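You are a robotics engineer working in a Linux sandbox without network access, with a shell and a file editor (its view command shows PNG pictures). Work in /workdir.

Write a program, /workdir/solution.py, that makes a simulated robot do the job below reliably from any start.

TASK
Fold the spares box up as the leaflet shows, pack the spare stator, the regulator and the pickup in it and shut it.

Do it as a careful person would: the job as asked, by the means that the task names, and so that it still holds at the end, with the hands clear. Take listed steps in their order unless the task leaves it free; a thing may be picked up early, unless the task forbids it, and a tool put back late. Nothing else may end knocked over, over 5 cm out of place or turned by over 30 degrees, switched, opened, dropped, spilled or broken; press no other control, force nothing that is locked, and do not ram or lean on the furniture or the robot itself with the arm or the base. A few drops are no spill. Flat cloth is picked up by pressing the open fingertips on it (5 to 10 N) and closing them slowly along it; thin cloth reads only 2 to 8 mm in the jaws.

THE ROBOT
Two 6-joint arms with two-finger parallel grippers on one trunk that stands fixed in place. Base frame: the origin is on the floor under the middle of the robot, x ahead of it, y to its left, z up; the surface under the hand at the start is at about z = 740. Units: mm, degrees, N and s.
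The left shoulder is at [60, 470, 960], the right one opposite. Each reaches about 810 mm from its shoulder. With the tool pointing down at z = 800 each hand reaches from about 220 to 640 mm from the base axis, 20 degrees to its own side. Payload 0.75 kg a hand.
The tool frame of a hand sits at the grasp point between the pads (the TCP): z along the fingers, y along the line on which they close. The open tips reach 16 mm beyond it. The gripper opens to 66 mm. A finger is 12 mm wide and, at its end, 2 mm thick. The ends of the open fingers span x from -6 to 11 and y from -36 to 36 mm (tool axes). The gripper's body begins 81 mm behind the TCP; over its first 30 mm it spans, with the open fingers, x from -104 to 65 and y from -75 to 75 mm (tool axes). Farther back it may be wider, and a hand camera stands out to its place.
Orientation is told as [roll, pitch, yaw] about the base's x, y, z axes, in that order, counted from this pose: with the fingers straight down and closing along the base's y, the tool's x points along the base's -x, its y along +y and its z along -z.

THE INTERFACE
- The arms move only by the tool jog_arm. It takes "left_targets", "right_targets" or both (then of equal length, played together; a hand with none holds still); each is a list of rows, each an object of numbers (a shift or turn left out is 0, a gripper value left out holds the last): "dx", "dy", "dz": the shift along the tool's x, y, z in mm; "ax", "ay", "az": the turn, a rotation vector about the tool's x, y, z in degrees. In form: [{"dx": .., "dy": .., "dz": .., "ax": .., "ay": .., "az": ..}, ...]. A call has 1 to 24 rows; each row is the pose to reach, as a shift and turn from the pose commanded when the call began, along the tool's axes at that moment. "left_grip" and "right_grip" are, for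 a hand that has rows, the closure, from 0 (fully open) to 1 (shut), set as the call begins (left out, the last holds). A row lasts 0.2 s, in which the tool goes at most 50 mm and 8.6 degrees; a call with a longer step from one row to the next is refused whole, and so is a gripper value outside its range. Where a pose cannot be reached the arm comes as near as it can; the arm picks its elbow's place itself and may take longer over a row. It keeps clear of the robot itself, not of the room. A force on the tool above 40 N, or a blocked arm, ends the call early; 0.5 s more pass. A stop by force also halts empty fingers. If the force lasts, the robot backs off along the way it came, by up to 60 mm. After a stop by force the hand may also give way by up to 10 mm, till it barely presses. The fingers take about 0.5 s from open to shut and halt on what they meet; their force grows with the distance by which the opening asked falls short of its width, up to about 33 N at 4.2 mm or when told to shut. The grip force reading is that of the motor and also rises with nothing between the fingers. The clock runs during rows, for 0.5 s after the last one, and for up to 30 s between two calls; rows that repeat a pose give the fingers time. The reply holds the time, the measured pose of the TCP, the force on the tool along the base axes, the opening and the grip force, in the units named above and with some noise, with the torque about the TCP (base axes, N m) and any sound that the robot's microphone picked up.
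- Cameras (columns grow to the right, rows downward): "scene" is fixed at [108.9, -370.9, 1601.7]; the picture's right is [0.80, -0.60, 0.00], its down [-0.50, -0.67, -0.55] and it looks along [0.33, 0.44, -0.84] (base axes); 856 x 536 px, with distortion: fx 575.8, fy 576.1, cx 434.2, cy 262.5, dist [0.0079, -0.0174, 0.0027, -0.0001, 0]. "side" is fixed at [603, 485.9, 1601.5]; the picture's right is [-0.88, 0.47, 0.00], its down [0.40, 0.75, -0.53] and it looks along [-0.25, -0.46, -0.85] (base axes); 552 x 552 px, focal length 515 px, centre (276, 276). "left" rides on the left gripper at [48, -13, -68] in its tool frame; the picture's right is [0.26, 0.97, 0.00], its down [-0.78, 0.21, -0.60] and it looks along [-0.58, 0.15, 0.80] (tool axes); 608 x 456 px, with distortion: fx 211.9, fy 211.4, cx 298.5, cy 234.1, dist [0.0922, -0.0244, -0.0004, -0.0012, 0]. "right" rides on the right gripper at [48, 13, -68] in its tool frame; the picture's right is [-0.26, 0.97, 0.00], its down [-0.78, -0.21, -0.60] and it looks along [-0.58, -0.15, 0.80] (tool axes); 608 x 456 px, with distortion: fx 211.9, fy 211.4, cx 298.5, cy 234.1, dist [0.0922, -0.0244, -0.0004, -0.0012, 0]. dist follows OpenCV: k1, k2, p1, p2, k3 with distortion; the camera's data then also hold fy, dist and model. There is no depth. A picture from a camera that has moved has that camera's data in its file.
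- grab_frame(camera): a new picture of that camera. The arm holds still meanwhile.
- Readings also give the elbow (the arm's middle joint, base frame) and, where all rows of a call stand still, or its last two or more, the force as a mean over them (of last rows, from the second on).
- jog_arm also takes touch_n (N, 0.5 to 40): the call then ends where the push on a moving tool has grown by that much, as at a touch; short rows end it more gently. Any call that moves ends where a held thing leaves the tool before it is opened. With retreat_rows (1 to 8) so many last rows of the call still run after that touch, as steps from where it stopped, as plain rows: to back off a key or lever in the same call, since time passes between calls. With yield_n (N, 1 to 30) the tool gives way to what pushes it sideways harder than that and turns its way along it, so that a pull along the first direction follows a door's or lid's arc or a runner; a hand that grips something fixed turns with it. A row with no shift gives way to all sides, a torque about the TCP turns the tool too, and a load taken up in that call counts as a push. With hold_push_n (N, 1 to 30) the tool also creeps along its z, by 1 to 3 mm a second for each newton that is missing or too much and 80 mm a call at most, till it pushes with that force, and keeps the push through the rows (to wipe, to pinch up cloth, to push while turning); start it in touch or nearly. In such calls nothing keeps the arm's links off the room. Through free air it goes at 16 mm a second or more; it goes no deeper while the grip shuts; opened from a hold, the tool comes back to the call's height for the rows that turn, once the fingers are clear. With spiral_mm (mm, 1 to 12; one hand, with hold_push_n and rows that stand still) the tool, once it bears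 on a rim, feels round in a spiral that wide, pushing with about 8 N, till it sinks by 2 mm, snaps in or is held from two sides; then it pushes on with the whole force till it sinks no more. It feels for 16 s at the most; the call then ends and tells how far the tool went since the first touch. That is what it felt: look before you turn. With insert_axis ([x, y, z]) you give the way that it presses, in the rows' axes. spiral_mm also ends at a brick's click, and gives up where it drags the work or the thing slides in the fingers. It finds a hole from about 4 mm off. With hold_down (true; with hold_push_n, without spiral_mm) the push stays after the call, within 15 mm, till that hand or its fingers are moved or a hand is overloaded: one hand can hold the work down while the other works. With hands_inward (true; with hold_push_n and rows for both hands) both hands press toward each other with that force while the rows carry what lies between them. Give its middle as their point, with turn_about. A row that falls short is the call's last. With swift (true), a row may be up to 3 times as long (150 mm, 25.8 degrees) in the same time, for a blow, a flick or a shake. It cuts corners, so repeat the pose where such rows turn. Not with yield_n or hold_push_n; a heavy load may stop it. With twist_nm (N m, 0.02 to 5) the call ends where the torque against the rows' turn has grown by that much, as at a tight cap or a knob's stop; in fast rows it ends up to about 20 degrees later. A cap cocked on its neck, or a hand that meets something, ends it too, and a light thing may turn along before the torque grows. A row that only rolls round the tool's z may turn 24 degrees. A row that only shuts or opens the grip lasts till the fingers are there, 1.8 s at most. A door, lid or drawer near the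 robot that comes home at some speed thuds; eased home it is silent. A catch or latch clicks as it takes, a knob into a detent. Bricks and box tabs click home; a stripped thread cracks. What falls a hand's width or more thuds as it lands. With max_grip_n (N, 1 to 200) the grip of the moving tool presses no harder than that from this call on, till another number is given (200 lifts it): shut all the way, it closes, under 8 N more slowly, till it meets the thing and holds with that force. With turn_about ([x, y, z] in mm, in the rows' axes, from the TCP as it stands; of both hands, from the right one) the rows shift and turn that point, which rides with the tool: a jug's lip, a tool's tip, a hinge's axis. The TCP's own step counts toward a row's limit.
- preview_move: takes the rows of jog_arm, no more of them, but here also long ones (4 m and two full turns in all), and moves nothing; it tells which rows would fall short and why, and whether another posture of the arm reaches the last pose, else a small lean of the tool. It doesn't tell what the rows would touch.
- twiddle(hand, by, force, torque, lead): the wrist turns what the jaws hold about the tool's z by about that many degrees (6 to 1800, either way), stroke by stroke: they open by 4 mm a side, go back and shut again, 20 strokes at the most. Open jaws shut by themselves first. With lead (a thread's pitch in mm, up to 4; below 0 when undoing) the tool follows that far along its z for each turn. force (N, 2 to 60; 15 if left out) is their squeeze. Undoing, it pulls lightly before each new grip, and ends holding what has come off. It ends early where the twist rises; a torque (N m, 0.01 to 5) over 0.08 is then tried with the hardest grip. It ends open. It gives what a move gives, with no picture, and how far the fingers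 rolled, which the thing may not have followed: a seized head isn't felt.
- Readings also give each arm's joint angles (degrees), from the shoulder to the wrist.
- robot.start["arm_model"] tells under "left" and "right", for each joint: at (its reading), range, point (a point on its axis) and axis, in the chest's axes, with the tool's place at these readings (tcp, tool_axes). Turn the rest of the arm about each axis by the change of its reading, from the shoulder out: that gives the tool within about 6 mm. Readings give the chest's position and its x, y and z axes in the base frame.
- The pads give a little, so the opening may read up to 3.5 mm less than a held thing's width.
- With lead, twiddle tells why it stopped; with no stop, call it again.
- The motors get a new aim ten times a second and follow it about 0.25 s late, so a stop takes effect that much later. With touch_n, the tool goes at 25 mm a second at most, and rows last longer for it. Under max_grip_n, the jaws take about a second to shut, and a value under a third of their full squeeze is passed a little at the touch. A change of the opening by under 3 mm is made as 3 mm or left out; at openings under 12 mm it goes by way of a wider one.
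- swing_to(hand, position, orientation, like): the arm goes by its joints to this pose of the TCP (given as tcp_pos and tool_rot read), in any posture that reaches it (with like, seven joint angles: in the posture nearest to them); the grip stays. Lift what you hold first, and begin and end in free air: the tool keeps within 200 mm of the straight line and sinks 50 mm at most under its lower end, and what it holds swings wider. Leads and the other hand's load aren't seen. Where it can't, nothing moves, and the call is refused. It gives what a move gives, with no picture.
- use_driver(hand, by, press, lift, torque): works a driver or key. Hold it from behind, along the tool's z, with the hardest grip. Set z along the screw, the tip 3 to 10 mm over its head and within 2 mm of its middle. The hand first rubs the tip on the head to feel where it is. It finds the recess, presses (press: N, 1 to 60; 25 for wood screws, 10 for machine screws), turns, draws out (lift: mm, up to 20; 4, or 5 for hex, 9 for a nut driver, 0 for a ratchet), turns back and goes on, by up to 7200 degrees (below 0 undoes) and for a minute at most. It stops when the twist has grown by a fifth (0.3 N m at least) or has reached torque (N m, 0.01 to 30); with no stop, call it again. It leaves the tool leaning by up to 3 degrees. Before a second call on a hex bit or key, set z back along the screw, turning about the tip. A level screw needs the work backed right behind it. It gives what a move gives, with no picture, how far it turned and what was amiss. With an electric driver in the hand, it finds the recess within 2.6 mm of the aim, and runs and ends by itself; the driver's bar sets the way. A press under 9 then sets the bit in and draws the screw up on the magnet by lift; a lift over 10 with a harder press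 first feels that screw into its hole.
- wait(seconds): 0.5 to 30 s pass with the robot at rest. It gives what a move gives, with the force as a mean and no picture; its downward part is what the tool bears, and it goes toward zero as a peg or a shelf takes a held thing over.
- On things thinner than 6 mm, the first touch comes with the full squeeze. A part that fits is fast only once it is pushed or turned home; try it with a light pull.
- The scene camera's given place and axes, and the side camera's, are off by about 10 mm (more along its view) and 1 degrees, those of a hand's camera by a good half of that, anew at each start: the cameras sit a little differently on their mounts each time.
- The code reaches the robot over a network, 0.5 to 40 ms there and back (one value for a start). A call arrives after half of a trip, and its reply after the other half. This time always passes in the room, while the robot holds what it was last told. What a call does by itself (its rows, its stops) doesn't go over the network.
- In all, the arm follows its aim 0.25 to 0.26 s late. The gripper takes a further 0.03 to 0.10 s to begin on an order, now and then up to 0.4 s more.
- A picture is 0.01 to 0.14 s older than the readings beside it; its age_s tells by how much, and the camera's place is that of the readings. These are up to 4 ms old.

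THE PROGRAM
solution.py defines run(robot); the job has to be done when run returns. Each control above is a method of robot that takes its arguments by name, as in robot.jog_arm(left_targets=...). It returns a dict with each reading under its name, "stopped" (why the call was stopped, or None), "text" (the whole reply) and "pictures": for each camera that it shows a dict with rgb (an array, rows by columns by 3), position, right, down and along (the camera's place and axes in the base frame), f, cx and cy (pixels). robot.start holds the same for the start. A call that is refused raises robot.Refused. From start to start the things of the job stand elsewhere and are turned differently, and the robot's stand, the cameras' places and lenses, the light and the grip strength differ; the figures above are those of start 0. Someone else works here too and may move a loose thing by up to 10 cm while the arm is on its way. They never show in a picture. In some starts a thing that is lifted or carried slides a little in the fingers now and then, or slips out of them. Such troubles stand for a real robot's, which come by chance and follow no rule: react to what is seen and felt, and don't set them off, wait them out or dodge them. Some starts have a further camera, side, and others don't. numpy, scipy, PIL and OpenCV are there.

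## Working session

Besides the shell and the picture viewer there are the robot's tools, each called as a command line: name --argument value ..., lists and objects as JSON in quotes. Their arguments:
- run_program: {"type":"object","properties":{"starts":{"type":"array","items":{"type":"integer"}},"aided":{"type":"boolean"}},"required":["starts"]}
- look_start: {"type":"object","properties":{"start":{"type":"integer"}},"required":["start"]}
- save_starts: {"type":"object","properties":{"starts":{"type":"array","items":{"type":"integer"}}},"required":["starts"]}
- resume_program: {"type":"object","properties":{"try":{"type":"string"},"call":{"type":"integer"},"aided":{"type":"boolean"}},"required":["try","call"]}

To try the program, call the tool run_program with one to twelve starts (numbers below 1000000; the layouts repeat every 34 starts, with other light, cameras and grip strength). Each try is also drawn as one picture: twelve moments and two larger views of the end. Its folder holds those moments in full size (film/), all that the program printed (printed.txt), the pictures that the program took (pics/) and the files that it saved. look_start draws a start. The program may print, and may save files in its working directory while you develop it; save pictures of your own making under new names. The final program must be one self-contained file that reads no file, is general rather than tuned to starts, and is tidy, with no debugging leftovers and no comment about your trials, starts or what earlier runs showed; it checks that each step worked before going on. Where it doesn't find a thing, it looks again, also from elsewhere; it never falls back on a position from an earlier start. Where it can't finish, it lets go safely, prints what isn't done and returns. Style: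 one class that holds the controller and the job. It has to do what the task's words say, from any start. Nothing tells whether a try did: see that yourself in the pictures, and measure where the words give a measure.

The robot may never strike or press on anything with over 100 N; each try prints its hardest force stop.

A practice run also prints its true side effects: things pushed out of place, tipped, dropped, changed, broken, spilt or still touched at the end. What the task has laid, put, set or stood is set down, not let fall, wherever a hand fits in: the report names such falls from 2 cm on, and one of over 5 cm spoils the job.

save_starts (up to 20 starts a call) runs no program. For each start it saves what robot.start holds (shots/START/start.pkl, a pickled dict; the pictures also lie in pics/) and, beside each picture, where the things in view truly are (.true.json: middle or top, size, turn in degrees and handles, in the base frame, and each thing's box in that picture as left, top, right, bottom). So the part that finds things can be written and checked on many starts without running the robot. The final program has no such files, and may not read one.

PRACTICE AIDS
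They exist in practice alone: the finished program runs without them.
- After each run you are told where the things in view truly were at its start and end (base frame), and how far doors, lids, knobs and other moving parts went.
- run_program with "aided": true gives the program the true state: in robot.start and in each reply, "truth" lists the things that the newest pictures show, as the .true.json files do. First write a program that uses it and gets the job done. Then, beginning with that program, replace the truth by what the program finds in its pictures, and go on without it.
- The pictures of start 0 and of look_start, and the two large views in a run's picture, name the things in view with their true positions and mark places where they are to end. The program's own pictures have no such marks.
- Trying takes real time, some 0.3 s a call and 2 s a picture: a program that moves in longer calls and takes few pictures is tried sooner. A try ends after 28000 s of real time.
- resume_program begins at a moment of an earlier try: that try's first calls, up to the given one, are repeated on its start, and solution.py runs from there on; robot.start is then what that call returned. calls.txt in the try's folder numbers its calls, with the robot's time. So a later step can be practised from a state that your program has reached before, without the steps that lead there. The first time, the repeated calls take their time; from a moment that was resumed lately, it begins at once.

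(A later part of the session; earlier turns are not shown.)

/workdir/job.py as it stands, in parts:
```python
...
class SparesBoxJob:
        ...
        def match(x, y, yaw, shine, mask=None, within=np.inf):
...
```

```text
truly, parts that move: spares box right back ear turns from 90 (shut) to 0 (open) degrees: 0 at the start, -78.8 to 164.1 on the way, 89.4 at the end; spares box right side turns from 90 (shut) to 0 (open) degrees: 0 at the start, 0 to 161.3 on the way, 89.9 at the end; spares box back wall turns from 90 (shut) to 0 (open) degrees: -0 at the start, -2.9 to 90.5 on the way, 87.4 at the end; spares box right lid wing turns from 90 (shut) to 0 (open) degrees: 0 at the start, 0 to 172 on the way, 90 at the end; spares box inner wall turns from 90 (shut) to 0 (open) degrees: -0 at the start, -0 to 110.8 on the way, 98.9 at the end; spares box lid turns from 90 (shut) to 0 (open) degrees: 0 at the start, -0.4 to 92.2 on the way, 91.3 at the end; spares box wall top turns from 90 (shut) to 0 (open) degrees: -0 at the start, -0.6 to 98.5 on the way, 80.2 at the end; spares box right front ear turns from 90 (shut) to 0 (open) degrees: -0 at the start, -78.8 to 162.2 on the way, 89.6 at the end
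Trying to pack the regulator: the jaws missed the regulator.
The box is folded, packed and shut.

start 1039: the program ran to its end; ended at 1061 s after 785 calls; force stops 0; side effects: none; picture: runs/111_start1039/film.png
truly, at the start (base frame, mm): spares box middle [354.0, 87.0, 741.0], turned 5.0 degrees; spare stator middle [615.0, -140.0, 753.0], turned -111.0 degrees; spares box inside top [354.0, 89.0, 743.0], turned 5.0 degrees; regulator middle [344.0, -241.0, 751.0], turned 101.0 degrees; pickup middle [382.0, -140.0, 750.0], turned -39.0 degrees; spares box inner wall middle [367.0, -72.0, 741.0], turned to -0.0 degrees (shut 90.0, open 0.0); spares box front wall middle [363.0, -15.0, 741.0], turned to -0.0 degrees (shut 90.0, open 0.0); spares box back wall middle [345.0, 189.0, 741.0], turned to -0.0 degrees (shut 90.0, open 0.0); spares box left side middle [232.0, 77.0, 741.0], turned to 0.0 degrees (shut 90.0, open 0.0); spares box wall top middle [365.0, -43.0, 741.0], turned to -0.0 degrees (shut 90.0, open 0.0); spares box right side middle [476.0, 98.0, 741.0], turned to 0.0 degrees (shut 90.0, open 0.0); spares box left front ear middle [241.0, -25.0, 741.0], turned to -0.0 degrees (shut 90.0, open 0.0); spares box left back ear middle [224.0, 178.0, 741.0], turned to 0.0 degrees (shut 90.0, open 0.0); spares box right front ear middle [484.0, -5.0, 741.0], turned to -0.0 degrees (shut 90.0, open 0.0); spares box right back ear middle [467.0, 199.0, 741.0], turned to 0.0 degrees (shut 90.0, open 0.0); spares box lid middle [337.0, 286.0, 741.0], turned to 0.0 degrees (shut 90.0, open 0.0)
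truly, at the end (base frame, mm): spares box middle [392.0, -83.0, 741.0], turned 1.0 degrees; spares box inside top [392.0, -82.0, 743.0], turned 1.0 degrees; spares box wall top middle [393.0, -157.0, 793.0], turned to 79.9 degrees (shut 90.0, open 0.0); spares box front wall middle [393.0, -160.0, 767.0], turned to 89.5 degrees (shut 90.0, open 0.0); spares box inner wall middle [393.0, -153.0, 769.0], turned to 99.1 degrees (shut 90.0, open 0.0); spares box lid flap middle [393.0, -149.0, 772.0], turned to 87.4 degrees (shut 90.0, open 0.0); spares box lid middle [392.0, -76.0, 793.0], turned to 92.2 degrees (shut 90.0, open 0.0); spares box left lid wing middle [301.0, -81.0, 773.0], turned to 93.4 degrees (shut 90.0, open 0.0); spares box left side middle [295.0, -85.0, 767.0], turned to 89.5 degrees (shut 90.0, open 0.0); spares box right lid wing middle [484.0, -78.0, 773.0], turned to 89.9 degrees (shut 90.0, open 0.0); spares box right side middle [489.0, -82.0, 767.0], turned to 89.6 degrees (shut 90.0, open 0.0); leaflet middle [668.0, 217.0, 873.0], turned -85.0 degrees; spares box back wall middle [391.0, -6.0, 767.0], turned to 87.5 degrees (shut 90.0, open 0.0); nozzle middle [410.0, -595.0, 764.0], turned 90.0 degrees; nozzle cap middle [326.0, -604.0, 757.0], turned 93.0 degrees; primer bottle middle [495.0, -625.0, 785.0], turned -90.0 degrees
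truly, parts that move: spares box inner wall turns from 90 (shut) to 0 (open) degrees: -0 at the start, -0 to 110.2 on the way, 99.1 at the end; spares box front wall turns from 90 (shut) to 0 (open) degrees: -0 at the start, -3.5 to 90.6 on the way, 89.5 at the end; spares box back wall turns from 90 (shut) to 0 (open) degrees: -0 at the start, -5.4 to 90.7 on the way, 87.5 at the end; spares box left side turns from 90 (shut) to 0 (open) degrees: 0 at the start, 0 to 161.6 on the way, 89.5 at the end; spares box wall top turns from 90 (shut) to 0 (open) degrees: -0 at the start, -0.6 to 97.9 on the way, 79.9 at the end; spares box right side turns from 90 (shut) to 0 (open) degrees: 0 at the start, 0 to 161.3 on the way, 89.6 at the end; spares box left front ear turns from 90 (shut) to 0 (open) degrees: -0 at the start, -78.9 to 165 on the way, 89.6 at the end; spares box left back ear turns from 90 (shut) to 0 (open) degrees: 0 at the start, -78.9 to 165.2 on the way, 89.4 at the end
The box is folded, packed and shut.

start 1040: the program ran to its end; ended at 1112 s after 788 calls; force stops 0; side effects: none; picture: runs/111_start1040/film.png
truly, at the start (base frame, mm): spares box middle [498.0, 253.0, 741.0], turned 22.0 degrees; spare stator middle [562.0, -245.0, 753.0], turned 39.0 degrees; spares box inside top [498.0, 255.0, 743.0], turned 22.0 degrees; regulator middle [419.0, -214.0, 751.0], turned 35.0 degrees; pickup middle [443.0, -17.0, 750.0], turned -108.0 degrees; spares box left side middle [385.0, 207.0, 741.0], turned to 0.0 degrees (shut 90.0, open 0.0); spares box left front ear middle [425.0, 112.0, 741.0], turned to -0.0 degrees (shut 90.0, open 0.0); spares box left back ear middle [347.0, 301.0, 741.0], turned to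 0.0 degrees (shut 90.0, open 0.0); spares box front wall middle [537.0, 159.0, 741.0], turned to -0.0 degrees (shut 90.0, open 0.0); spares box wall top middle [548.0, 132.0, 741.0], turned to -0.0 degrees (shut 90.0, open 0.0); spares box inner wall middle [559.0, 106.0, 741.0], turned to -0.0 degrees (shut 90.0, open 0.0); spares box back wall middle [460.0, 348.0, 741.0], turned to -0.0 degrees (shut 90.0, open 0.0); spares box left lid wing middle [318.0, 398.0, 741.0], turned to 0.0 degrees (shut 90.0, open 0.0); spares box lid middle [423.0, 438.0, 741.0], turned to 0.0 degrees (shut 90.0, open 0.0); spares box right side middle [611.0, 300.0, 741.0], turned to 0.0 degrees (shut 90.0, open 0.0); spares box right front ear middle [650.0, 205.0, 741.0], turned to -0.0 degrees (shut 90.0, open 0.0)
truly, at the end (base frame, mm): spares box middle [388.0, -81.0, 741.0], turned 3.0 degrees; spares box inside top [388.0, -79.0, 743.0], turned 3.0 degrees; spares box wall top middle [392.0, -155.0, 793.0], turned to 80.4 degrees (shut 90.0, open 0.0); spares box front wall middle [392.0, -158.0, 767.0], turned to 89.5 degrees (shut 90.0, open 0.0); spares box lid flap middle [392.0, -146.0, 775.0], turned to 88.4 degrees (shut 90.0, open 0.0); spares box inner wall middle [392.0, -151.0, 769.0], turned to 98.7 degrees (shut 90.0, open 0.0); spares box lid middle [388.0, -74.0, 794.0], turned to 91.1 degrees (shut 90.0, open 0.0); spares box left lid wing middle [296.0, -83.0, 775.0], turned to 90.6 degrees (shut 90.0, open 0.0); spares box left side middle [292.0, -87.0, 767.0], turned to 89.9 degrees (shut 90.0, open 0.0); spares box right lid wing middle [480.0, -72.0, 775.0], turned to 89.7 degrees (shut 90.0, open 0.0); spares box right side middle [484.0, -76.0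, 767.0], turned to 89.9 degrees (shut 90.0, open 0.0); nozzle cap middle [360.0, -554.0, 757.0], turned 90.0 degrees; nozzle cap middle [426.0, -554.0, 757.0], turned 93.0 degrees; spares box back wall middle [384.0, -4.0, 767.0], turned to 87.4 degrees (shut 90.0, open 0.0); nozzle middle [510.0, -545.0, 764.0], turned 90.0 degrees; nozzle middle [510.0, -595.0, 764.0], turned 90.0 degrees
truly, parts that move: spares box left side turns from 90 (shut) to 0 (open) degrees: 0 at the start, 0 to 161.6 on the way, 89.9 at the end; spares box left front ear turns from 90 (shut) to 0 (open) degrees: -0 at the start, -78.9 to 163.8 on the way, 89.6 at the end; spares box left back ear turns from 90 (shut) to 0 (open) degrees: 0 at the start, -78.9 to 164.3 on the way, 89.4 at the end; spares box front wall turns from 90 (shut) to 0 (open) degrees: -0 at the start, -5.7 to 90.6 on the way, 89.5 at the end; spares box wall top turns from 90 (shut) to 0 (open) degrees: -0 at the start, -0.5 to 98.4 on the way, 80.4 at the end; spares box inner wall turns from 90 (shut) to 0 (open) degrees: -0 at the start, -0 to 109.3 on the way, 98.7 at the end; spares box back wall turns from 90 (shut) to 0 (open) degrees: -0 at the start, -3.7 to 90.5 on the way, 87.4 at the end; spares box left lid wing turns from 90 (shut) to 0 (open) degrees: 0 at the start, 0 to 172 on the way, 90.6 at the end
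The box is folded, packed and shut.

start 1041: the program ran to its end; ended at 1202 s after 848 calls; force stops 1, the hardest at 40 N; side effects: none; picture: runs/111_start1041/film.png
truly, at the start (base frame, mm): spares box middle [342.0, 137.0, 741.0], turned 7.0 degrees; spare stator middle [545.0, -172.0, 753.0], turned 39.0 degrees; spares box inside top [341.0, 139.0, 743.0], turned 7.0 degrees; regulator middle [364.0, -158.0, 751.0], turned 154.0 degrees; pickup middle [423.0, -306.0, 750.0], turned 137.0 degrees; spares box front wall middle [355.0, 36.0, 741.0], turned to -0.0 degrees (shut 90.0, open 0.0); spares box left side middle [220.0, 121.0, 741.0], turned to 0.0 degrees (shut 90.0, open 0.0); spares box back wall middle [328.0, 238.0, 741.0], turned to -0.0 degrees (shut 90.0, open 0.0); spares box wall top middle [359.0, 7.0, 741.0], turned to -0.0 degrees (shut 90.0, open 0.0); spares box right side middle [463.0, 153.0, 741.0], turned to 0.0 degrees (shut 90.0, open 0.0); spares box left front ear middle [234.0, 20.0, 741.0], turned to -0.0 degrees (shut 90.0, open 0.0); spares box inner wall middle [362.0, -21.0, 741.0], turned to -0.0 degrees (shut 90.0, open 0.0); spares box left back ear middle [207.0, 222.0, 741.0], turned to 0.0 degrees (shut 90.0, open 0.0); spares box right front ear middle [476.0, 51.0, 741.0], turned to -0.0 degrees (shut 90.0, open 0.0); spares box right back ear middle [449.0, 254.0, 741.0], turned to 0.0 degrees (shut 90.0, open 0.0); spares box lid middle [316.0, 335.0, 741.0], turned to 0.0 degrees (shut 90.0, open 0.0)
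truly, at the end (base frame, mm): spares box middle [387.0, -84.0, 741.0], turned 2.0 degrees; spares box inside top [387.0, -82.0, 743.0], turned 2.0 degrees; spares box wall top middle [390.0, -158.0, 793.0], turned to 81.4 degrees (shut 90.0, open 0.0); spares box front wall middle [390.0, -161.0, 767.0], turned to 89.5 degrees (shut 90.0, open 0.0); spares box lid flap middle [389.0, -149.0, 773.0], turned to 87.8 degrees (shut 90.0, open 0.0); spares box inner wall middle [390.0, -154.0, 768.0], turned to 97.7 degrees (shut 90.0, open 0.0); spares box lid middle [387.0, -77.0, 793.0], turned to 91.8 degrees (shut 90.0, open 0.0); spares box left lid wing middle [295.0, -84.0, 774.0], turned to 89.7 degrees (shut 90.0, open 0.0); spares box left side middle [291.0, -88.0, 767.0], turned to 89.9 degrees (shut 90.0, open 0.0); spares box right lid wing middle [479.0, -77.0, 774.0], turned to 90.2 degrees (shut 90.0, open 0.0); spares box right side middle [484.0, -81.0, 767.0], turned to 89.8 degrees (shut 90.0, open 0.0); spares box back wall middle [384.0, -6.0, 767.0], turned to 87.5 degrees (shut 90.0, open 0.0); leaflet middle [699.0, 155.0, 873.0], turned -88.0 degrees; nozzle middle [410.0, -695.0, 764.0], turned 90.0 degrees
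truly, parts that move: spares box front wall turns from 90 (shut) to 0 (open) degrees: -0 at the start, -2 to 90.6 on the way, 89.5 at the end; spares box left side turns from 90 (shut) to 0 (open) degrees: 0 at the start, 0 to 162 on the way, 89.9 at the end; spares box back wall turns from 90 (shut) to 0 (open) degrees: -0 at the start, -1.7 to 90.5 on the way, 87.5 at the end; spares box wall top turns from 90 (shut) to 0 (open) degrees: -0 at the start, -0.6 to 98.4 on the way, 81.4 at the end; spares box right side turns from 90 (shut) to 0 (open) degrees: 0 at the start, 0 to 161.4 on the way, 89.8 at the end; spares box left front ear turns from 90 (shut) to 0 (open) degrees: -0 at the start, -78.9 to 162.5 on the way, 89.6 at the end; spares box inner wall turns from 90 (shut) to 0 (open) degrees: -0 at the start, -0 to 110.7 on the way, 97.7 at the end; spares box left back ear turns from 90 (shut) to 0 (open) degrees: 0 at the start, -78.9 to 163.4 on the way, 89.5 at the end
Trying to move the stator out of the way: stopped in row 1 (right hand): the held thing left the tool; the commanded pose is now the measured one.
Trying to move the stator out of the way: stopped in row 4 (right hand): the held thing left the tool; the commanded pose is now the measured one.
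Trying to turn the ears in: stopped in row 5 (left hand): the force on the tool passed its limit at 40 N (the readings are from after the stop); the commanded pose is now the measured one.
The box is folded, packed and shut.

start 1042: the program ran to its end; ended at 1051 s after 761 calls; force stops 0; side effects: none; picture: runs/111_start1042/film.png
truly, at the start (base frame, mm): spares box middle [389.0, 154.0, 741.0], turned -4.0 degrees; spare stator middle [407.0, -248.0, 753.0], turned -22.0 degrees; spares box inside top [389.0, 156.0, 743.0], turned -4.0 degrees; regulator middle [317.0, -140.0, 751.0], turned -121.0 degrees; pickup middle [508.0, -217.0, 750.0], turned -168.0 degrees; spares box left side middle [267.0, 163.0, 741.0], turned to 0.0 degrees (shut 90.0, open 0.0); spares box left front ear middle [260.0, 61.0, 741.0], turned to -0.0 degrees (shut 90.0, open 0.0); spares box left back ear middle [274.0, 264.0, 741.0], turned to 0.0 degrees (shut 90.0, open 0.0); spares box front wall middle [381.0, 52.0, 741.0], turned to -0.0 degrees (shut 90.0, open 0.0); spares box back wall middle [396.0, 256.0, 741.0], turned to -0.0 degrees (shut 90.0, open 0.0); spares box wall top middle [379.0, 23.0, 741.0], turned to -0.0 degrees (shut 90.0, open 0.0); spares box inner wall middle [377.0, -5.0, 741.0], turned to -0.0 degrees (shut 90.0, open 0.0); spares box right side middle [511.0, 145.0, 741.0], turned to 0.0 degrees (shut 90.0, open 0.0); spares box left lid wing middle [292.0, 364.0, 741.0], turned to 0.0 degrees (shut 90.0, open 0.0); spares box lid middle [403.0, 353.0, 741.0], turned to 0.0 degrees (shut 90.0, open 0.0); spares box right back ear middle [518.0, 247.0, 741.0], turned to 0.0 degrees (shut 90.0, open 0.0)
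truly, at the end (base frame, mm): spares box middle [390.0, -86.0, 741.0], turned 1.0 degrees; spares box inside top [390.0, -84.0, 743.0], turned 1.0 degrees; spares box wall top middle [391.0, -160.0, 793.0], turned to 79.3 degrees (shut 90.0, open 0.0); spares box front wall middle [391.0, -163.0, 767.0], turned to 89.5 degrees (shut 90.0, open 0.0); spares box lid flap middle [391.0, -151.0, 775.0], turned to 88.3 degrees (shut 90.0, open 0.0); spares box inner wall middle [391.0, -156.0, 769.0], turned to 99.7 degrees (shut 90.0, open 0.0); spares box lid middle [389.0, -79.0, 794.0], turned to 91.2 degrees (shut 90.0, open 0.0); spares box left lid wing middle [297.0, -84.0, 775.0], turned to 89.8 degrees (shut 90.0, open 0.0); spares box left side middle [293.0, -88.0, 767.0], turned to 90.4 degrees (shut 90.0, open 0.0); spares box right lid wing middle [482.0, -81.0, 775.0], turned to 89.6 degrees (shut 90.0, open 0.0); spares box right side middle [486.0, -84.0, 767.0], turned to 89.5 degrees (shut 90.0, open 0.0); spares box back wall middle [388.0, -8.0, 767.0], turned to 87.4 degrees (shut 90.0, open 0.0); nozzle cap middle [376.0, -604.0, 757.0], turned 93.0 degrees; nozzle cap middle [310.0, -604.0, 757.0], turned 90.0 degrees; nozzle middle [460.0, -595.0, 764.0], turned 90.0 degrees; nozzle middle [460.0, -645.0, 764.0], turned 90.0 degrees
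truly, parts that move: spares box left side turns from 90 (shut) to 0 (open) degrees: 0 at the start, 0 to 161.6 on the way, 90.4 at the end; spares box left front ear turns from 90 (shut) to 0 (open) degrees: -0 at the start, -78.9 to 162.9 on the way, 89.6 at the end; spares box left back ear turns from 90 (shut) to 0 (open) degrees: 0 at the start, -78.9 to 163.8 on the way, 89.5 at the end; spares box front wall turns from 90 (shut) to 0 (open) degrees: -0 at the start, -2.1 to 90.7 on the way, 89.5 at the end; spares box back wall turns from 90 (shut) to 0 (open) degrees: -0 at the start, -2.8 to 90.5 on the way, 87.4 at the end; spares box wall top turns from 90 (shut) to 0 (open) degrees: -0 at the start, -0.6 to 98.7 on the way, 79.3 at the end; spares box inner wall turns from 90 (shut) to 0 (open) degrees: -0 at the start, -0 to 111.2 on the way, 99.7 at the end; spares box right side turns from 90 (shut) to 0 (open) degrees: 0 at the start, 0 to 160.4 on the way, 89.5 at the end
The box is folded, packed and shut.

start 1043: the program ran to its end; ended at 1045 s after 735 calls; force stops 0; side effects: none; picture: runs/111_start1043/film.png
truly, at the start (base frame, mm): spares box middle [430.0, 122.0, 741.0], turned 3.0 degrees; spare stator middle [599.0, -248.0, 753.0], turned 130.0 degrees; spares box inside top [430.0, 123.0, 743.0], turned 3.0 degrees; regulator middle [348.0, -217.0, 751.0], turned -84.0 degrees; pickup middle [399.0, -141.0, 750.0], turned -99.0 degrees; spares box inner wall middle [437.0, -38.0, 741.0], turned to -0.0 degrees (shut 90.0, open 0.0); spares box left side middle [308.0, 116.0, 741.0], turned to 0.0 degrees (shut 90.0, open 0.0); spares box left front ear middle [313.0, 13.0, 741.0], turned to -0.0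 degrees (shut 90.0, open 0.0); spares box wall top middle [436.0, -9.0, 741.0], turned to -0.0 degrees (shut 90.0, open 0.0); spares box left back ear middle [303.0, 218.0, 741.0], turned to 0.0 degrees (shut 90.0, open 0.0); spares box front wall middle [434.0, 19.0, 741.0], turned to -0.0 degrees (shut 90.0, open 0.0); spares box back wall middle [425.0, 224.0, 741.0], turned to -0.0 degrees (shut 90.0, open 0.0); spares box right front ear middle [556.0, 25.0, 741.0], turned to -0.0 degrees (shut 90.0, open 0.0); spares box left lid wing middle [309.0, 319.0, 741.0], turned to 0.0 degrees (shut 90.0, open 0.0); nozzle middle [460.0, -595.0, 764.0], turned 90.0 degrees; spares box right side middle [552.0, 127.0, 741.0], turned to 0.0 degrees (shut 90.0, open 0.0)
truly, at the end (base frame, mm): spares box middle [397.0, -84.0, 741.0], turned 0.0 degrees; spares box inside top [397.0, -82.0, 743.0], turned 0.0 degrees; spares box wall top middle [398.0, -157.0, 793.0], turned to 80.5 degrees (shut 90.0, open 0.0); spares box front wall middle [398.0, -161.0, 767.0], turned to 89.5 degrees (shut 90.0, open 0.0); spares box lid flap middle [398.0, -149.0, 773.0], turned to 87.8 degrees (shut 90.0, open 0.0); spares box inner wall middle [398.0, -154.0, 769.0], turned to 98.6 degrees (shut 90.0, open 0.0); spares box lid middle [397.0, -77.0, 793.0], turned to 91.8 degrees (shut 90.0, open 0.0); spares box left lid wing middle [305.0, -81.0, 774.0], turned to 89.4 degrees (shut 90.0, open 0.0); spares box left side middle [301.0, -85.0, 767.0], turned to 89.9 degrees (shut 90.0, open 0.0); spares box right lid wing middle [489.0, -79.0, 774.0], turned to 90.3 degrees (shut 90.0, open 0.0); spares box right side middle [494.0, -83.0, 767.0], turned to 89.5 degrees (shut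 90.0, open 0.0); spares box back wall middle [397.0, -6.0, 767.0], turned to 87.5 degrees (shut 90.0, open 0.0); nozzle cap middle [376.0, -604.0, 757.0], turned 93.0 degrees; nozzle cap middle [310.0, -604.0, 757.0], turned 90.0 degrees; nozzle middle [460.0, -595.0, 764.0], turned 90.0 degrees; nozzle middle [460.0, -645.0, 764.0], turned 90.0 degrees
truly, parts that move: spares box inner wall turns from 90 (shut) to 0 (open) degrees: -0 at the start, -0 to 109.9 on the way, 98.6 at the end; spares box left side turns from 90 (shut) to 0 (open) degrees: 0 at the start, 0 to 161.7 on the way, 89.9 at the end; spares box left front ear turns from 90 (shut) to 0 (open) degrees: -0 at the start, -78.9 to 162.2 on the way, 89.6 at the end; spares box wall top turns from 90 (shut) to 0 (open) degrees: -0 at the start, -0.6 to 98.5 on the way, 80.5 at the end; spares box left back ear turns from 90 (shut) to 0 (open) degrees: 0 at the start, -78.9 to 163.5 on the way, 89.5 at the end; spares box front wall turns from 90 (shut) to 0 (open) degrees: -0 at the start, -2.1 to 90.6 on the way, 89.5 at the end; spares box back wall turns from 90 (shut) to 0 (open) degrees: -0 at the start, -2.1 to 90.5 on the way, 87.5 at the end; spares box right front ear turns from 90 (shut) to 0 (open) degrees: -0 at the start, -77.5 to 164.4 on the way, 89.6 at the end
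The box is folded, packed and shut.

start 1044: the program ran to its end; ended at 1104 s after 776 calls; force stops 0; side effects: none; picture: runs/111_start1044/film.png
truly, at the start (base frame, mm): spares box middle [405.0, 137.0, 741.0], turned 26.0 degrees; spare stator middle [536.0, -94.0, 753.0], turned 160.0 degrees; spares box inside top [404.0, 138.0, 743.0], turned 26.0 degrees; regulator middle [315.0, -99.0, 751.0], turned 115.0 degrees; pickup middle [334.0, -260.0, 750.0], turned 156.0 degrees; spares box left side middle [295.0, 82.0, 741.0], turned to 0.0 degrees (shut 90.0, open 0.0); spares box left back ear middle [250.0, 173.0, 741.0], turned to 0.0 degrees (shut 90.0, open 0.0); spares box back wall middle [359.0, 228.0, 741.0], turned to -0.0 degrees (shut 90.0, open 0.0); spares box left front ear middle [341.0, -10.0, 741.0], turned to -0.0 degrees (shut 90.0, open 0.0); spares box front wall middle [450.0, 45.0, 741.0], turned to -0.0 degrees (shut 90.0, open 0.0); spares box wall top middle [463.0, 19.0, 741.0], turned to -0.0 degrees (shut 90.0, open 0.0); spares box left lid wing middle [215.0, 268.0, 741.0], turned to 0.0 degrees (shut 90.0, open 0.0); spares box lid middle [316.0, 315.0, 741.0], turned to 0.0 degrees (shut 90.0, open 0.0); spares box inner wall middle [476.0, -6.0, 741.0], turned to -0.0 degrees (shut 90.0, open 0.0); spares box right side middle [514.0, 191.0, 741.0], turned to 0.0 degrees (shut 90.0, open 0.0); spares box right back ear middle [469.0, 282.0, 741.0], turned to 0.0 degrees (shut 90.0, open 0.0)
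truly, at the end (base frame, mm): spares box middle [395.0, -83.0, 741.0], turned 0.0 degrees; spares box inside top [395.0, -82.0, 743.0], turned 0.0 degrees; spares box wall top middle [396.0, -157.0, 793.0], turned to 79.4 degrees (shut 90.0, open 0.0); spares box front wall middle [396.0, -160.0, 767.0], turned to 89.5 degrees (shut 90.0, open 0.0); spares box lid flap middle [396.0, -149.0, 773.0], turned to 87.9 degrees (shut 90.0, open 0.0); spares box inner wall middle [396.0, -153.0, 769.0], turned to 99.6 degrees (shut 90.0, open 0.0); spares box lid middle [395.0, -76.0, 793.0], turned to 91.7 degrees (shut 90.0, open 0.0); spares box left lid wing middle [303.0, -80.0, 774.0], turned to 89.5 degrees (shut 90.0, open 0.0); spares box left side middle [298.0, -84.0, 767.0], turned to 89.5 degrees (shut 90.0, open 0.0); spares box right lid wing middle [487.0, -79.0, 774.0], turned to 89.8 degrees (shut 90.0, open 0.0); spares box right side middle [492.0, -83.0, 767.0], turned to 89.5 degrees (shut 90.0, open 0.0); nozzle middle [410.0, -545.0, 764.0], turned 90.0 degrees; nozzle cap middle [326.0, -554.0, 757.0], turned 93.0 degrees; nozzle cap middle [260.0, -554.0, 757.0], turned 90.0 degrees; spares box back wall middle [395.0, -6.0, 767.0], turned to 87.5 degrees (shut 90.0, open 0.0); primer bottle middle [495.0, -575.0, 785.0], turned -90.0 degrees
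truly, parts that move: spares box left side turns from 90 (shut) to 0 (open) degrees: 0 at the start, 0 to 161.9 on the way, 89.5 at the end; spares box left back ear turns from 90 (shut) to 0 (open) degrees: 0 at the start, -78.9 to 163.3 on the way, 89.4 at the end; spares box back wall turns from 90 (shut) to 0 (open) degrees: -0 at the start, -2.6 to 90.5 on the way, 87.5 at the end; spares box left front ear turns from 90 (shut) to 0 (open) degrees: -0 at the start, -78.9 to 162.5 on the way, 89.6 at the end; spares box front wall turns from 90 (shut) to 0 (open) degrees: -0 at the start, -2.2 to 90.6 on the way, 89.5 at the end; spares box wall top turns from 90 (shut) to 0 (open) degrees: -0 at the start, -0.6 to 98.5 on the way, 79.4 at the end; spares box left lid wing turns from 90 (shut) to 0 (open) degrees: 0 at the start, 0 to 172 on the way, 89.5 at the end; spares box lid turns from 90 (shut) to 0 (open) degrees: 0 at the start, -0.3 to 92.2 on the way, 91.7 at the end
The box is folded, packed and shut.

start 1045: the program ran to its end; ended at 1084 s after 785 calls; force stops 0; side effects: none; picture: runs/111_start1045/film.png
truly, at the start (base frame, mm): spares box middle [373.0, 216.0, 741.0], turned 12.0 degrees; spare stator middle [432.0, -44.0, 753.0], turned -68.0 degrees; spares box inside top [372.0, 217.0, 743.0], turned 12.0 degrees; regulator middle [432.0, -171.0, 751.0], turned -111.0 degrees; pickup middle [310.0, -70.0, 750.0], turned -145.0 degrees; spares box back wall middle [351.0, 316.0, 741.0], turned to -0.0 degrees (shut 90.0, open 0.0); spares box left side middle [253.0, 190.0, 741.0], turned to 0.0 degrees (shut 90.0, open 0.0); spares box front wall middle [394.0, 116.0, 741.0], turned to -0.0 degrees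 (shut 90.0, open 0.0); spares box left back ear middle [232.0, 290.0, 741.0], turned to 0.0 degrees (shut 90.0, open 0.0); spares box right side middle [492.0, 241.0, 741.0], turned to 0.0 degrees (shut 90.0, open 0.0); spares box wall top middle [400.0, 87.0, 741.0], turned to -0.0 degrees (shut 90.0, open 0.0); spares box left front ear middle [275.0, 90.0, 741.0], turned to -0.0 degrees (shut 90.0, open 0.0); spares box right back ear middle [471.0, 341.0, 741.0], turned to 0.0 degrees (shut 90.0, open 0.0); spares box inner wall middle [406.0, 60.0, 741.0], turned to -0.0 degrees (shut 90.0, open 0.0); spares box right front ear middle [513.0, 141.0, 741.0], turned to -0.0 degrees (shut 90.0, open 0.0); spares box lid middle [331.0, 411.0, 741.0], turned to 0.0 degrees (shut 90.0, open 0.0)
truly, at the end (base frame, mm): spares box middle [391.0, -81.0, 741.0], turned 2.0 degrees; spares box inside top [391.0, -79.0, 743.0], turned 2.0 degrees; spares box wall top middle [394.0, -154.0, 793.0], turned to 80.3 degrees (shut 90.0, open 0.0); spares box front wall middle [394.0, -157.0, 767.0], turned to 89.5 degrees (shut 90.0, open 0.0); spares box lid flap middle [393.0, -146.0, 773.0], turned to 87.7 degrees (shut 90.0, open 0.0); spares box inner wall middle [393.0, -150.0, 769.0], turned to 98.7 degrees (shut 90.0, open 0.0); spares box lid middle [391.0, -73.0, 793.0], turned to 92.0 degrees (shut 90.0, open 0.0); spares box left lid wing middle [299.0, -80.0, 774.0], turned to 89.7 degrees (shut 90.0, open 0.0); spares box left side middle [295.0, -83.0, 767.0], turned to 89.9 degrees (shut 90.0, open 0.0); spares box right lid wing middle [483.0, -74.0, 774.0], turned to 89.7 degrees (shut 90.0, open 0.0); spares box right side middle [488.0, -78.0, 767.0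], turned to 89.8 degrees (shut 90.0, open 0.0); nozzle middle [410.0, -545.0, 764.0], turned 90.0 degrees; nozzle cap middle [326.0, -554.0, 757.0], turned 93.0 degrees; nozzle cap middle [260.0, -554.0, 757.0], turned 90.0 degrees; spares box back wall middle [389.0, -3.0, 767.0], turned to 87.5 degrees (shut 90.0, open 0.0); primer bottle middle [495.0, -575.0, 785.0], turned -90.0 degrees
truly, parts that move: spares box back wall turns from 90 (shut) to 0 (open) degrees: -0 at the start, -4.3 to 90.5 on the way, 87.5 at the end; spares box left side turns from 90 (shut) to 0 (open) degrees: 0 at the start, 0 to 161.9 on the way, 89.9 at the end; spares box front wall turns from 90 (shut) to 0 (open) degrees: -0 at the start, -2.9 to 90.6 on the way, 89.5 at the end; spares box left back ear turns from 90 (shut) to 0 (open) degrees: 0 at the start, -78.8 to 163.3 on the way, 89.5 at the end; spares box right side turns from 90 (shut) to 0 (open) degrees: 0 at the start, 0 to 161.4 on the way, 89.8 at the end; spares box wall top turns from 90 (shut) to 0 (open) degrees: -0 at the start, -0.6 to 98.5 on the way, 80.3 at the end; spares box left front ear turns from 90 (shut) to 0 (open) degrees: -0 at the start, -78.9 to 163.3 on the way, 89.6 at the end; spares box right back ear turns from 90 (shut) to 0 (open) degrees: 0 at the start, -78.8 to 163.1 on the way, 89.4 at the end
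The box is folded, packed and shut.

start 1057: the program ran to its end; ended at 1230 s after 881 calls; force stops 0; side effects: none; picture: runs/111_start1057/film.png
truly, at the start (base frame, mm): spares box middle [406.0, 130.0, 741.0], turned 35.0 degrees; spare stator middle [509.0, -146.0, 753.0], turned -3.0 degrees; spares box inside top [405.0, 131.0, 743.0], turned 35.0 degrees; regulator middle [347.0, -235.0, 751.0], turned -127.0 degrees; pickup middle [326.0, -104.0, 750.0], turned 15.0 degrees; spares box left back ear middle [248.0, 144.0, 741.0], turned to 0.0 degrees (shut 90.0, open 0.0); spares box back wall middle [348.0, 214.0, 741.0], turned to -0.0 degrees (shut 90.0, open 0.0); spares box left side middle [306.0, 60.0, 741.0], turned to 0.0 degrees (shut 90.0, open 0.0); spares box left lid wing middle [199.0, 233.0, 741.0], turned to 0.0 degrees (shut 90.0, open 0.0); spares box lid middle [293.0, 294.0, 741.0], turned to -0.0 degrees (shut 90.0, open 0.0); spares box left front ear middle [364.0, -24.0, 741.0], turned to -0.0 degrees (shut 90.0, open 0.0); spares box front wall middle [464.0, 46.0, 741.0], turned to -0.0 degrees (shut 90.0, open 0.0); spares box right back ear middle [449.0, 283.0, 741.0], turned to 0.0 degrees (shut 90.0, open 0.0); spares box right side middle [507.0, 199.0, 741.0], turned to 0.0 degrees (shut 90.0, open 0.0); spares box wall top middle [481.0, 22.0, 741.0], turned to -0.0 degrees (shut 90.0, open 0.0); spares box right lid wing middle [383.0, 360.0, 741.0], turned to 0.0 degrees (shut 90.0, open 0.0)
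truly, at the end (base frame, mm): spares box middle [393.0, -82.0, 741.0], turned 2.0 degrees; spares box inside top [393.0, -80.0, 743.0], turned 2.0 degrees; spares box wall top middle [396.0, -155.0, 793.0], turned to 80.4 degrees (shut 90.0, open 0.0); spares box front wall middle [396.0, -158.0, 767.0], turned to 89.5 degrees (shut 90.0, open 0.0); spares box lid flap middle [395.0, -147.0, 774.0], turned to 88.0 degrees (shut 90.0, open 0.0); spares box inner wall middle [396.0, -151.0, 769.0], turned to 98.7 degrees (shut 90.0, open 0.0); spares box lid middle [393.0, -74.0, 794.0], turned to 91.5 degrees (shut 90.0, open 0.0); spares box left lid wing middle [300.0, -82.0, 774.0], turned to 88.8 degrees (shut 90.0, open 0.0); spares box left side middle [296.0, -85.0, 767.0], turned to 89.9 degrees (shut 90.0, open 0.0); spares box right lid wing middle [485.0, -74.0, 774.0], turned to 88.6 degrees (shut 90.0, open 0.0); spares box right side middle [489.0, -78.0, 767.0], turned to 89.8 degrees (shut 90.0, open 0.0); spares box back wall middle [390.0, -4.0, 767.0], turned to 87.4 degrees (shut 90.0, open 0.0); nozzle cap middle [376.0, -604.0, 757.0], turned 93.0 degrees; nozzle cap middle [310.0, -604.0, 757.0], turned 90.0 degrees; nozzle middle [460.0, -595.0, 764.0], turned 90.0 degrees; nozzle middle [460.0, -645.0, 764.0], turned 90.0 degrees
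truly, parts that move: spares box left back ear turns from 90 (shut) to 0 (open) degrees: 0 at the start, -78.9 to 163.5 on the way, 89.4 at the end; spares box back wall turns from 90 (shut) to 0 (open) degrees: -0 at the start, -6.2 to 90.5 on the way, 87.4 at the end; spares box left side turns from 90 (shut) to 0 (open) degrees: 0 at the start, 0 to 161.6 on the way, 89.9 at the end; spares box left lid wing turns from 90 (shut) to 0 (open) degrees: 0 at the start, 0 to 172 on the way, 88.8 at the end; spares box lid turns from 90 (shut) to 0 (open) degrees: -0 at the start, -0.4 to 92.2 on the way, 91.5 at the end; spares box left front ear turns from 90 (shut) to 0 (open) degrees: -0 at the start, -78.9 to 164.1 on the way, 89.6 at the end; spares box front wall turns from 90 (shut) to 0 (open) degrees: -0 at the start, -3.9 to 90.6 on the way, 89.5 at the end; spares box right back ear turns from 90 (shut) to 0 (open) degrees: 0 at the start, -77.8 to 164 on the way, 89.4 at the end
Trying to move the stator out of the way: the jaws missed the stator.
The box is folded, packed and shut.

start 1059: the program ran to its end; ended at 996 s after 723 calls; force stops 0; side effects: none; picture: runs/111_start1059/film.png
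truly, at the start (base frame, mm): spares box middle [319.0, 71.0, 741.0], turned 8.0 degrees; spare stator middle [540.0, -284.0, 753.0], turned 108.0 degrees; spares box inside top [318.0, 73.0, 743.0], turned 8.0 degrees; regulator middle [420.0, -217.0, 751.0], turned -24.0 degrees; pickup middle [379.0, -342.0, 750.0], turned 74.0 degrees; spares box front wall middle [332.0, -30.0, 741.0], turned to -0.0 degrees (shut 90.0, open 0.0); spares box right side middle [440.0, 87.0, 741.0], turned to 0.0 degrees (shut 90.0, open 0.0); spares box wall top middle [336.0, -59.0, 741.0], turned to -0.0 degrees (shut 90.0, open 0.0); spares box back wall middle [305.0, 172.0, 741.0], turned to -0.0 degrees (shut 90.0, open 0.0); spares box right front ear middle [453.0, -14.0, 741.0], turned to -0.0 degrees (shut 90.0, open 0.0); spares box inner wall middle [340.0, -87.0, 741.0], turned to -0.0 degrees (shut 90.0, open 0.0); spares box left side middle [198.0, 55.0, 741.0], turned to -0.0 degrees (shut 90.0, open 0.0); spares box right back ear middle [426.0, 188.0, 741.0], turned to 0.0 degrees (shut 90.0, open 0.0); spares box left front ear middle [211.0, -47.0, 741.0], turned to -0.0 degrees (shut 90.0, open 0.0); spares box left back ear middle [184.0, 156.0, 741.0], turned to 0.0 degrees (shut 90.0, open 0.0); spares box lid middle [292.0, 268.0, 741.0], turned to 0.0 degrees (shut 90.0, open 0.0)
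truly, at the end (base frame, mm): spares box middle [391.0, -86.0, 741.0], turned 2.0 degrees; spares box inside top [391.0, -84.0, 743.0], turned 2.0 degrees; spares box wall top middle [393.0, -159.0, 793.0], turned to 80.2 degrees (shut 90.0, open 0.0); spares box left front ear middle [326.0, -161.0, 767.0], turned to 89.6 degrees (shut 90.0, open 0.0); spares box front wall middle [394.0, -162.0, 767.0], turned to 89.5 degrees (shut 90.0, open 0.0); spares box lid flap middle [393.0, -151.0, 774.0], turned to 88.1 degrees (shut 90.0, open 0.0); spares box inner wall middle [393.0, -155.0, 769.0], turned to 98.9 degrees (shut 90.0, open 0.0); spares box lid middle [390.0, -78.0, 794.0], turned to 91.5 degrees (shut 90.0, open 0.0); spares box left lid wing middle [298.0, -85.0, 774.0], turned to 89.5 degrees (shut 90.0, open 0.0); spares box left side middle [294.0, -89.0, 767.0], turned to 89.5 degrees (shut 90.0, open 0.0); spares box right lid wing middle [483.0, -79.0, 774.0], turned to 89.5 degrees (shut 90.0, open 0.0); spares box right side middle [487.0, -82.0, 767.0], turned to 89.5 degrees (shut 90.0, open 0.0); spares box back wall middle [388.0, -8.0, 767.0], turned to 87.4 degrees (shut 90.0, open 0.0); leaflet middle [723.0, 220.0, 873.0], turned -89.0 degrees; nozzle middle [410.0, -645.0, 764.0], turned 90.0 degrees; nozzle cap middle [326.0, -654.0, 757.0], turned 93.0 degrees
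truly, parts that move: spares box front wall turns from 90 (shut) to 0 (open) degrees: -0 at the start, -2.8 to 90.6 on the way, 89.5 at the end; spares box right side turns from 90 (shut) to 0 (open) degrees: 0 at the start, 0 to 161 on the way, 89.5 at the end; spares box wall top turns from 90 (shut) to 0 (open) degrees: -0 at the start, -0.6 to 98.4 on the way, 80.2 at the end; spares box back wall turns from 90 (shut) to 0 (open) degrees: -0 at the start, -2.9 to 90.5 on the way, 87.4 at the end; spares box right front ear turns from 90 (shut) to 0 (open) degrees: -0 at the start, -78.1 to 166.2 on the way, 89.6 at the end; spares box inner wall turns from 90 (shut) to 0 (open) degrees: -0 at the start, -0 to 108.7 on the way, 98.9 at the end; spares box left side turns from 90 (shut) to 0 (open) degrees: -0 at the start, -0 to 162 on the way, 89.5 at the end; spares box right back ear turns from 90 (shut) to 0 (open) degrees: 0 at the start, -78.1 to 162.6 on the way, 89.4 at the end
The box is folded, packed and shut.
```

```bash
cd /workdir && cmp solution.py old/final_111.py && echo same && wc -l solution.py && ls runs | grep '^111' && ls runs/111_start1035/pics | tail -20
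```

```text
same
1783 solution.py
111_start1035
111_start1037
111_start1038
111_start1039
111_start1040
111_start1041
111_start1042
111_start1043
111_start1044
111_start1045
111_start1057
111_start1059
700_right.json
700_right.png
707_right.json
707_right.png
708_scene.json
708_scene.png
716_right.json
716_right.png
727_left.json
727_left.png
728_right.json
728_right.png
761_left.json
761_left.png
762_right.json
762_right.png
763_scene.json
763_scene.png
764_side.json
764_side.png
```

```bash
cd /workdir && cat > mont111.py <<'EOF'
import glob, os, re
from PIL import Image, ImageDraw
runs = sorted(glob.glob('runs/111_*'))
def num(p): return int(re.match(r'(\d+)_', os.path.basename(p)).group(1))
A = Image.new('RGB', (4*456, 3*342)); B = Image.new('RGB', (4*480, 3*300))
for i, r in enumerate(runs):
    sc = sorted(glob.glob(r+'/pics/*_scene.png'), key=num)
    ri = sorted(glob.glob(r+'/pics/*_right.png'), key=num)
    k = num(sc[-2])
    p = [x for x in ri if num(x) > k][0]
    im = Image.open(p).convert('RGB').resize((456, 342)); ImageDraw.Draw(im).text((5,5), r[5:]+' '+os.path.basename(p), fill=(255,255,0))
    A.paste(im, ((i%4)*456, (i//4)*342))
    im = Image.open(sc[-1]).convert('RGB'); w,h = im.size
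    im = im.crop((int(w*.15), int(h*.1), int(w*.85), int(h*.8))).resize((480,300)); ImageDraw.Draw(im).text((5,5), r[5:], fill=(255,255,0))
    B.paste(im, ((i%4)*480, (i//4)*300))
A.save('m111_packed.png'); B.save('m111_end.png')
EOF
python3 mont111.py
```

```text
(no output)
```

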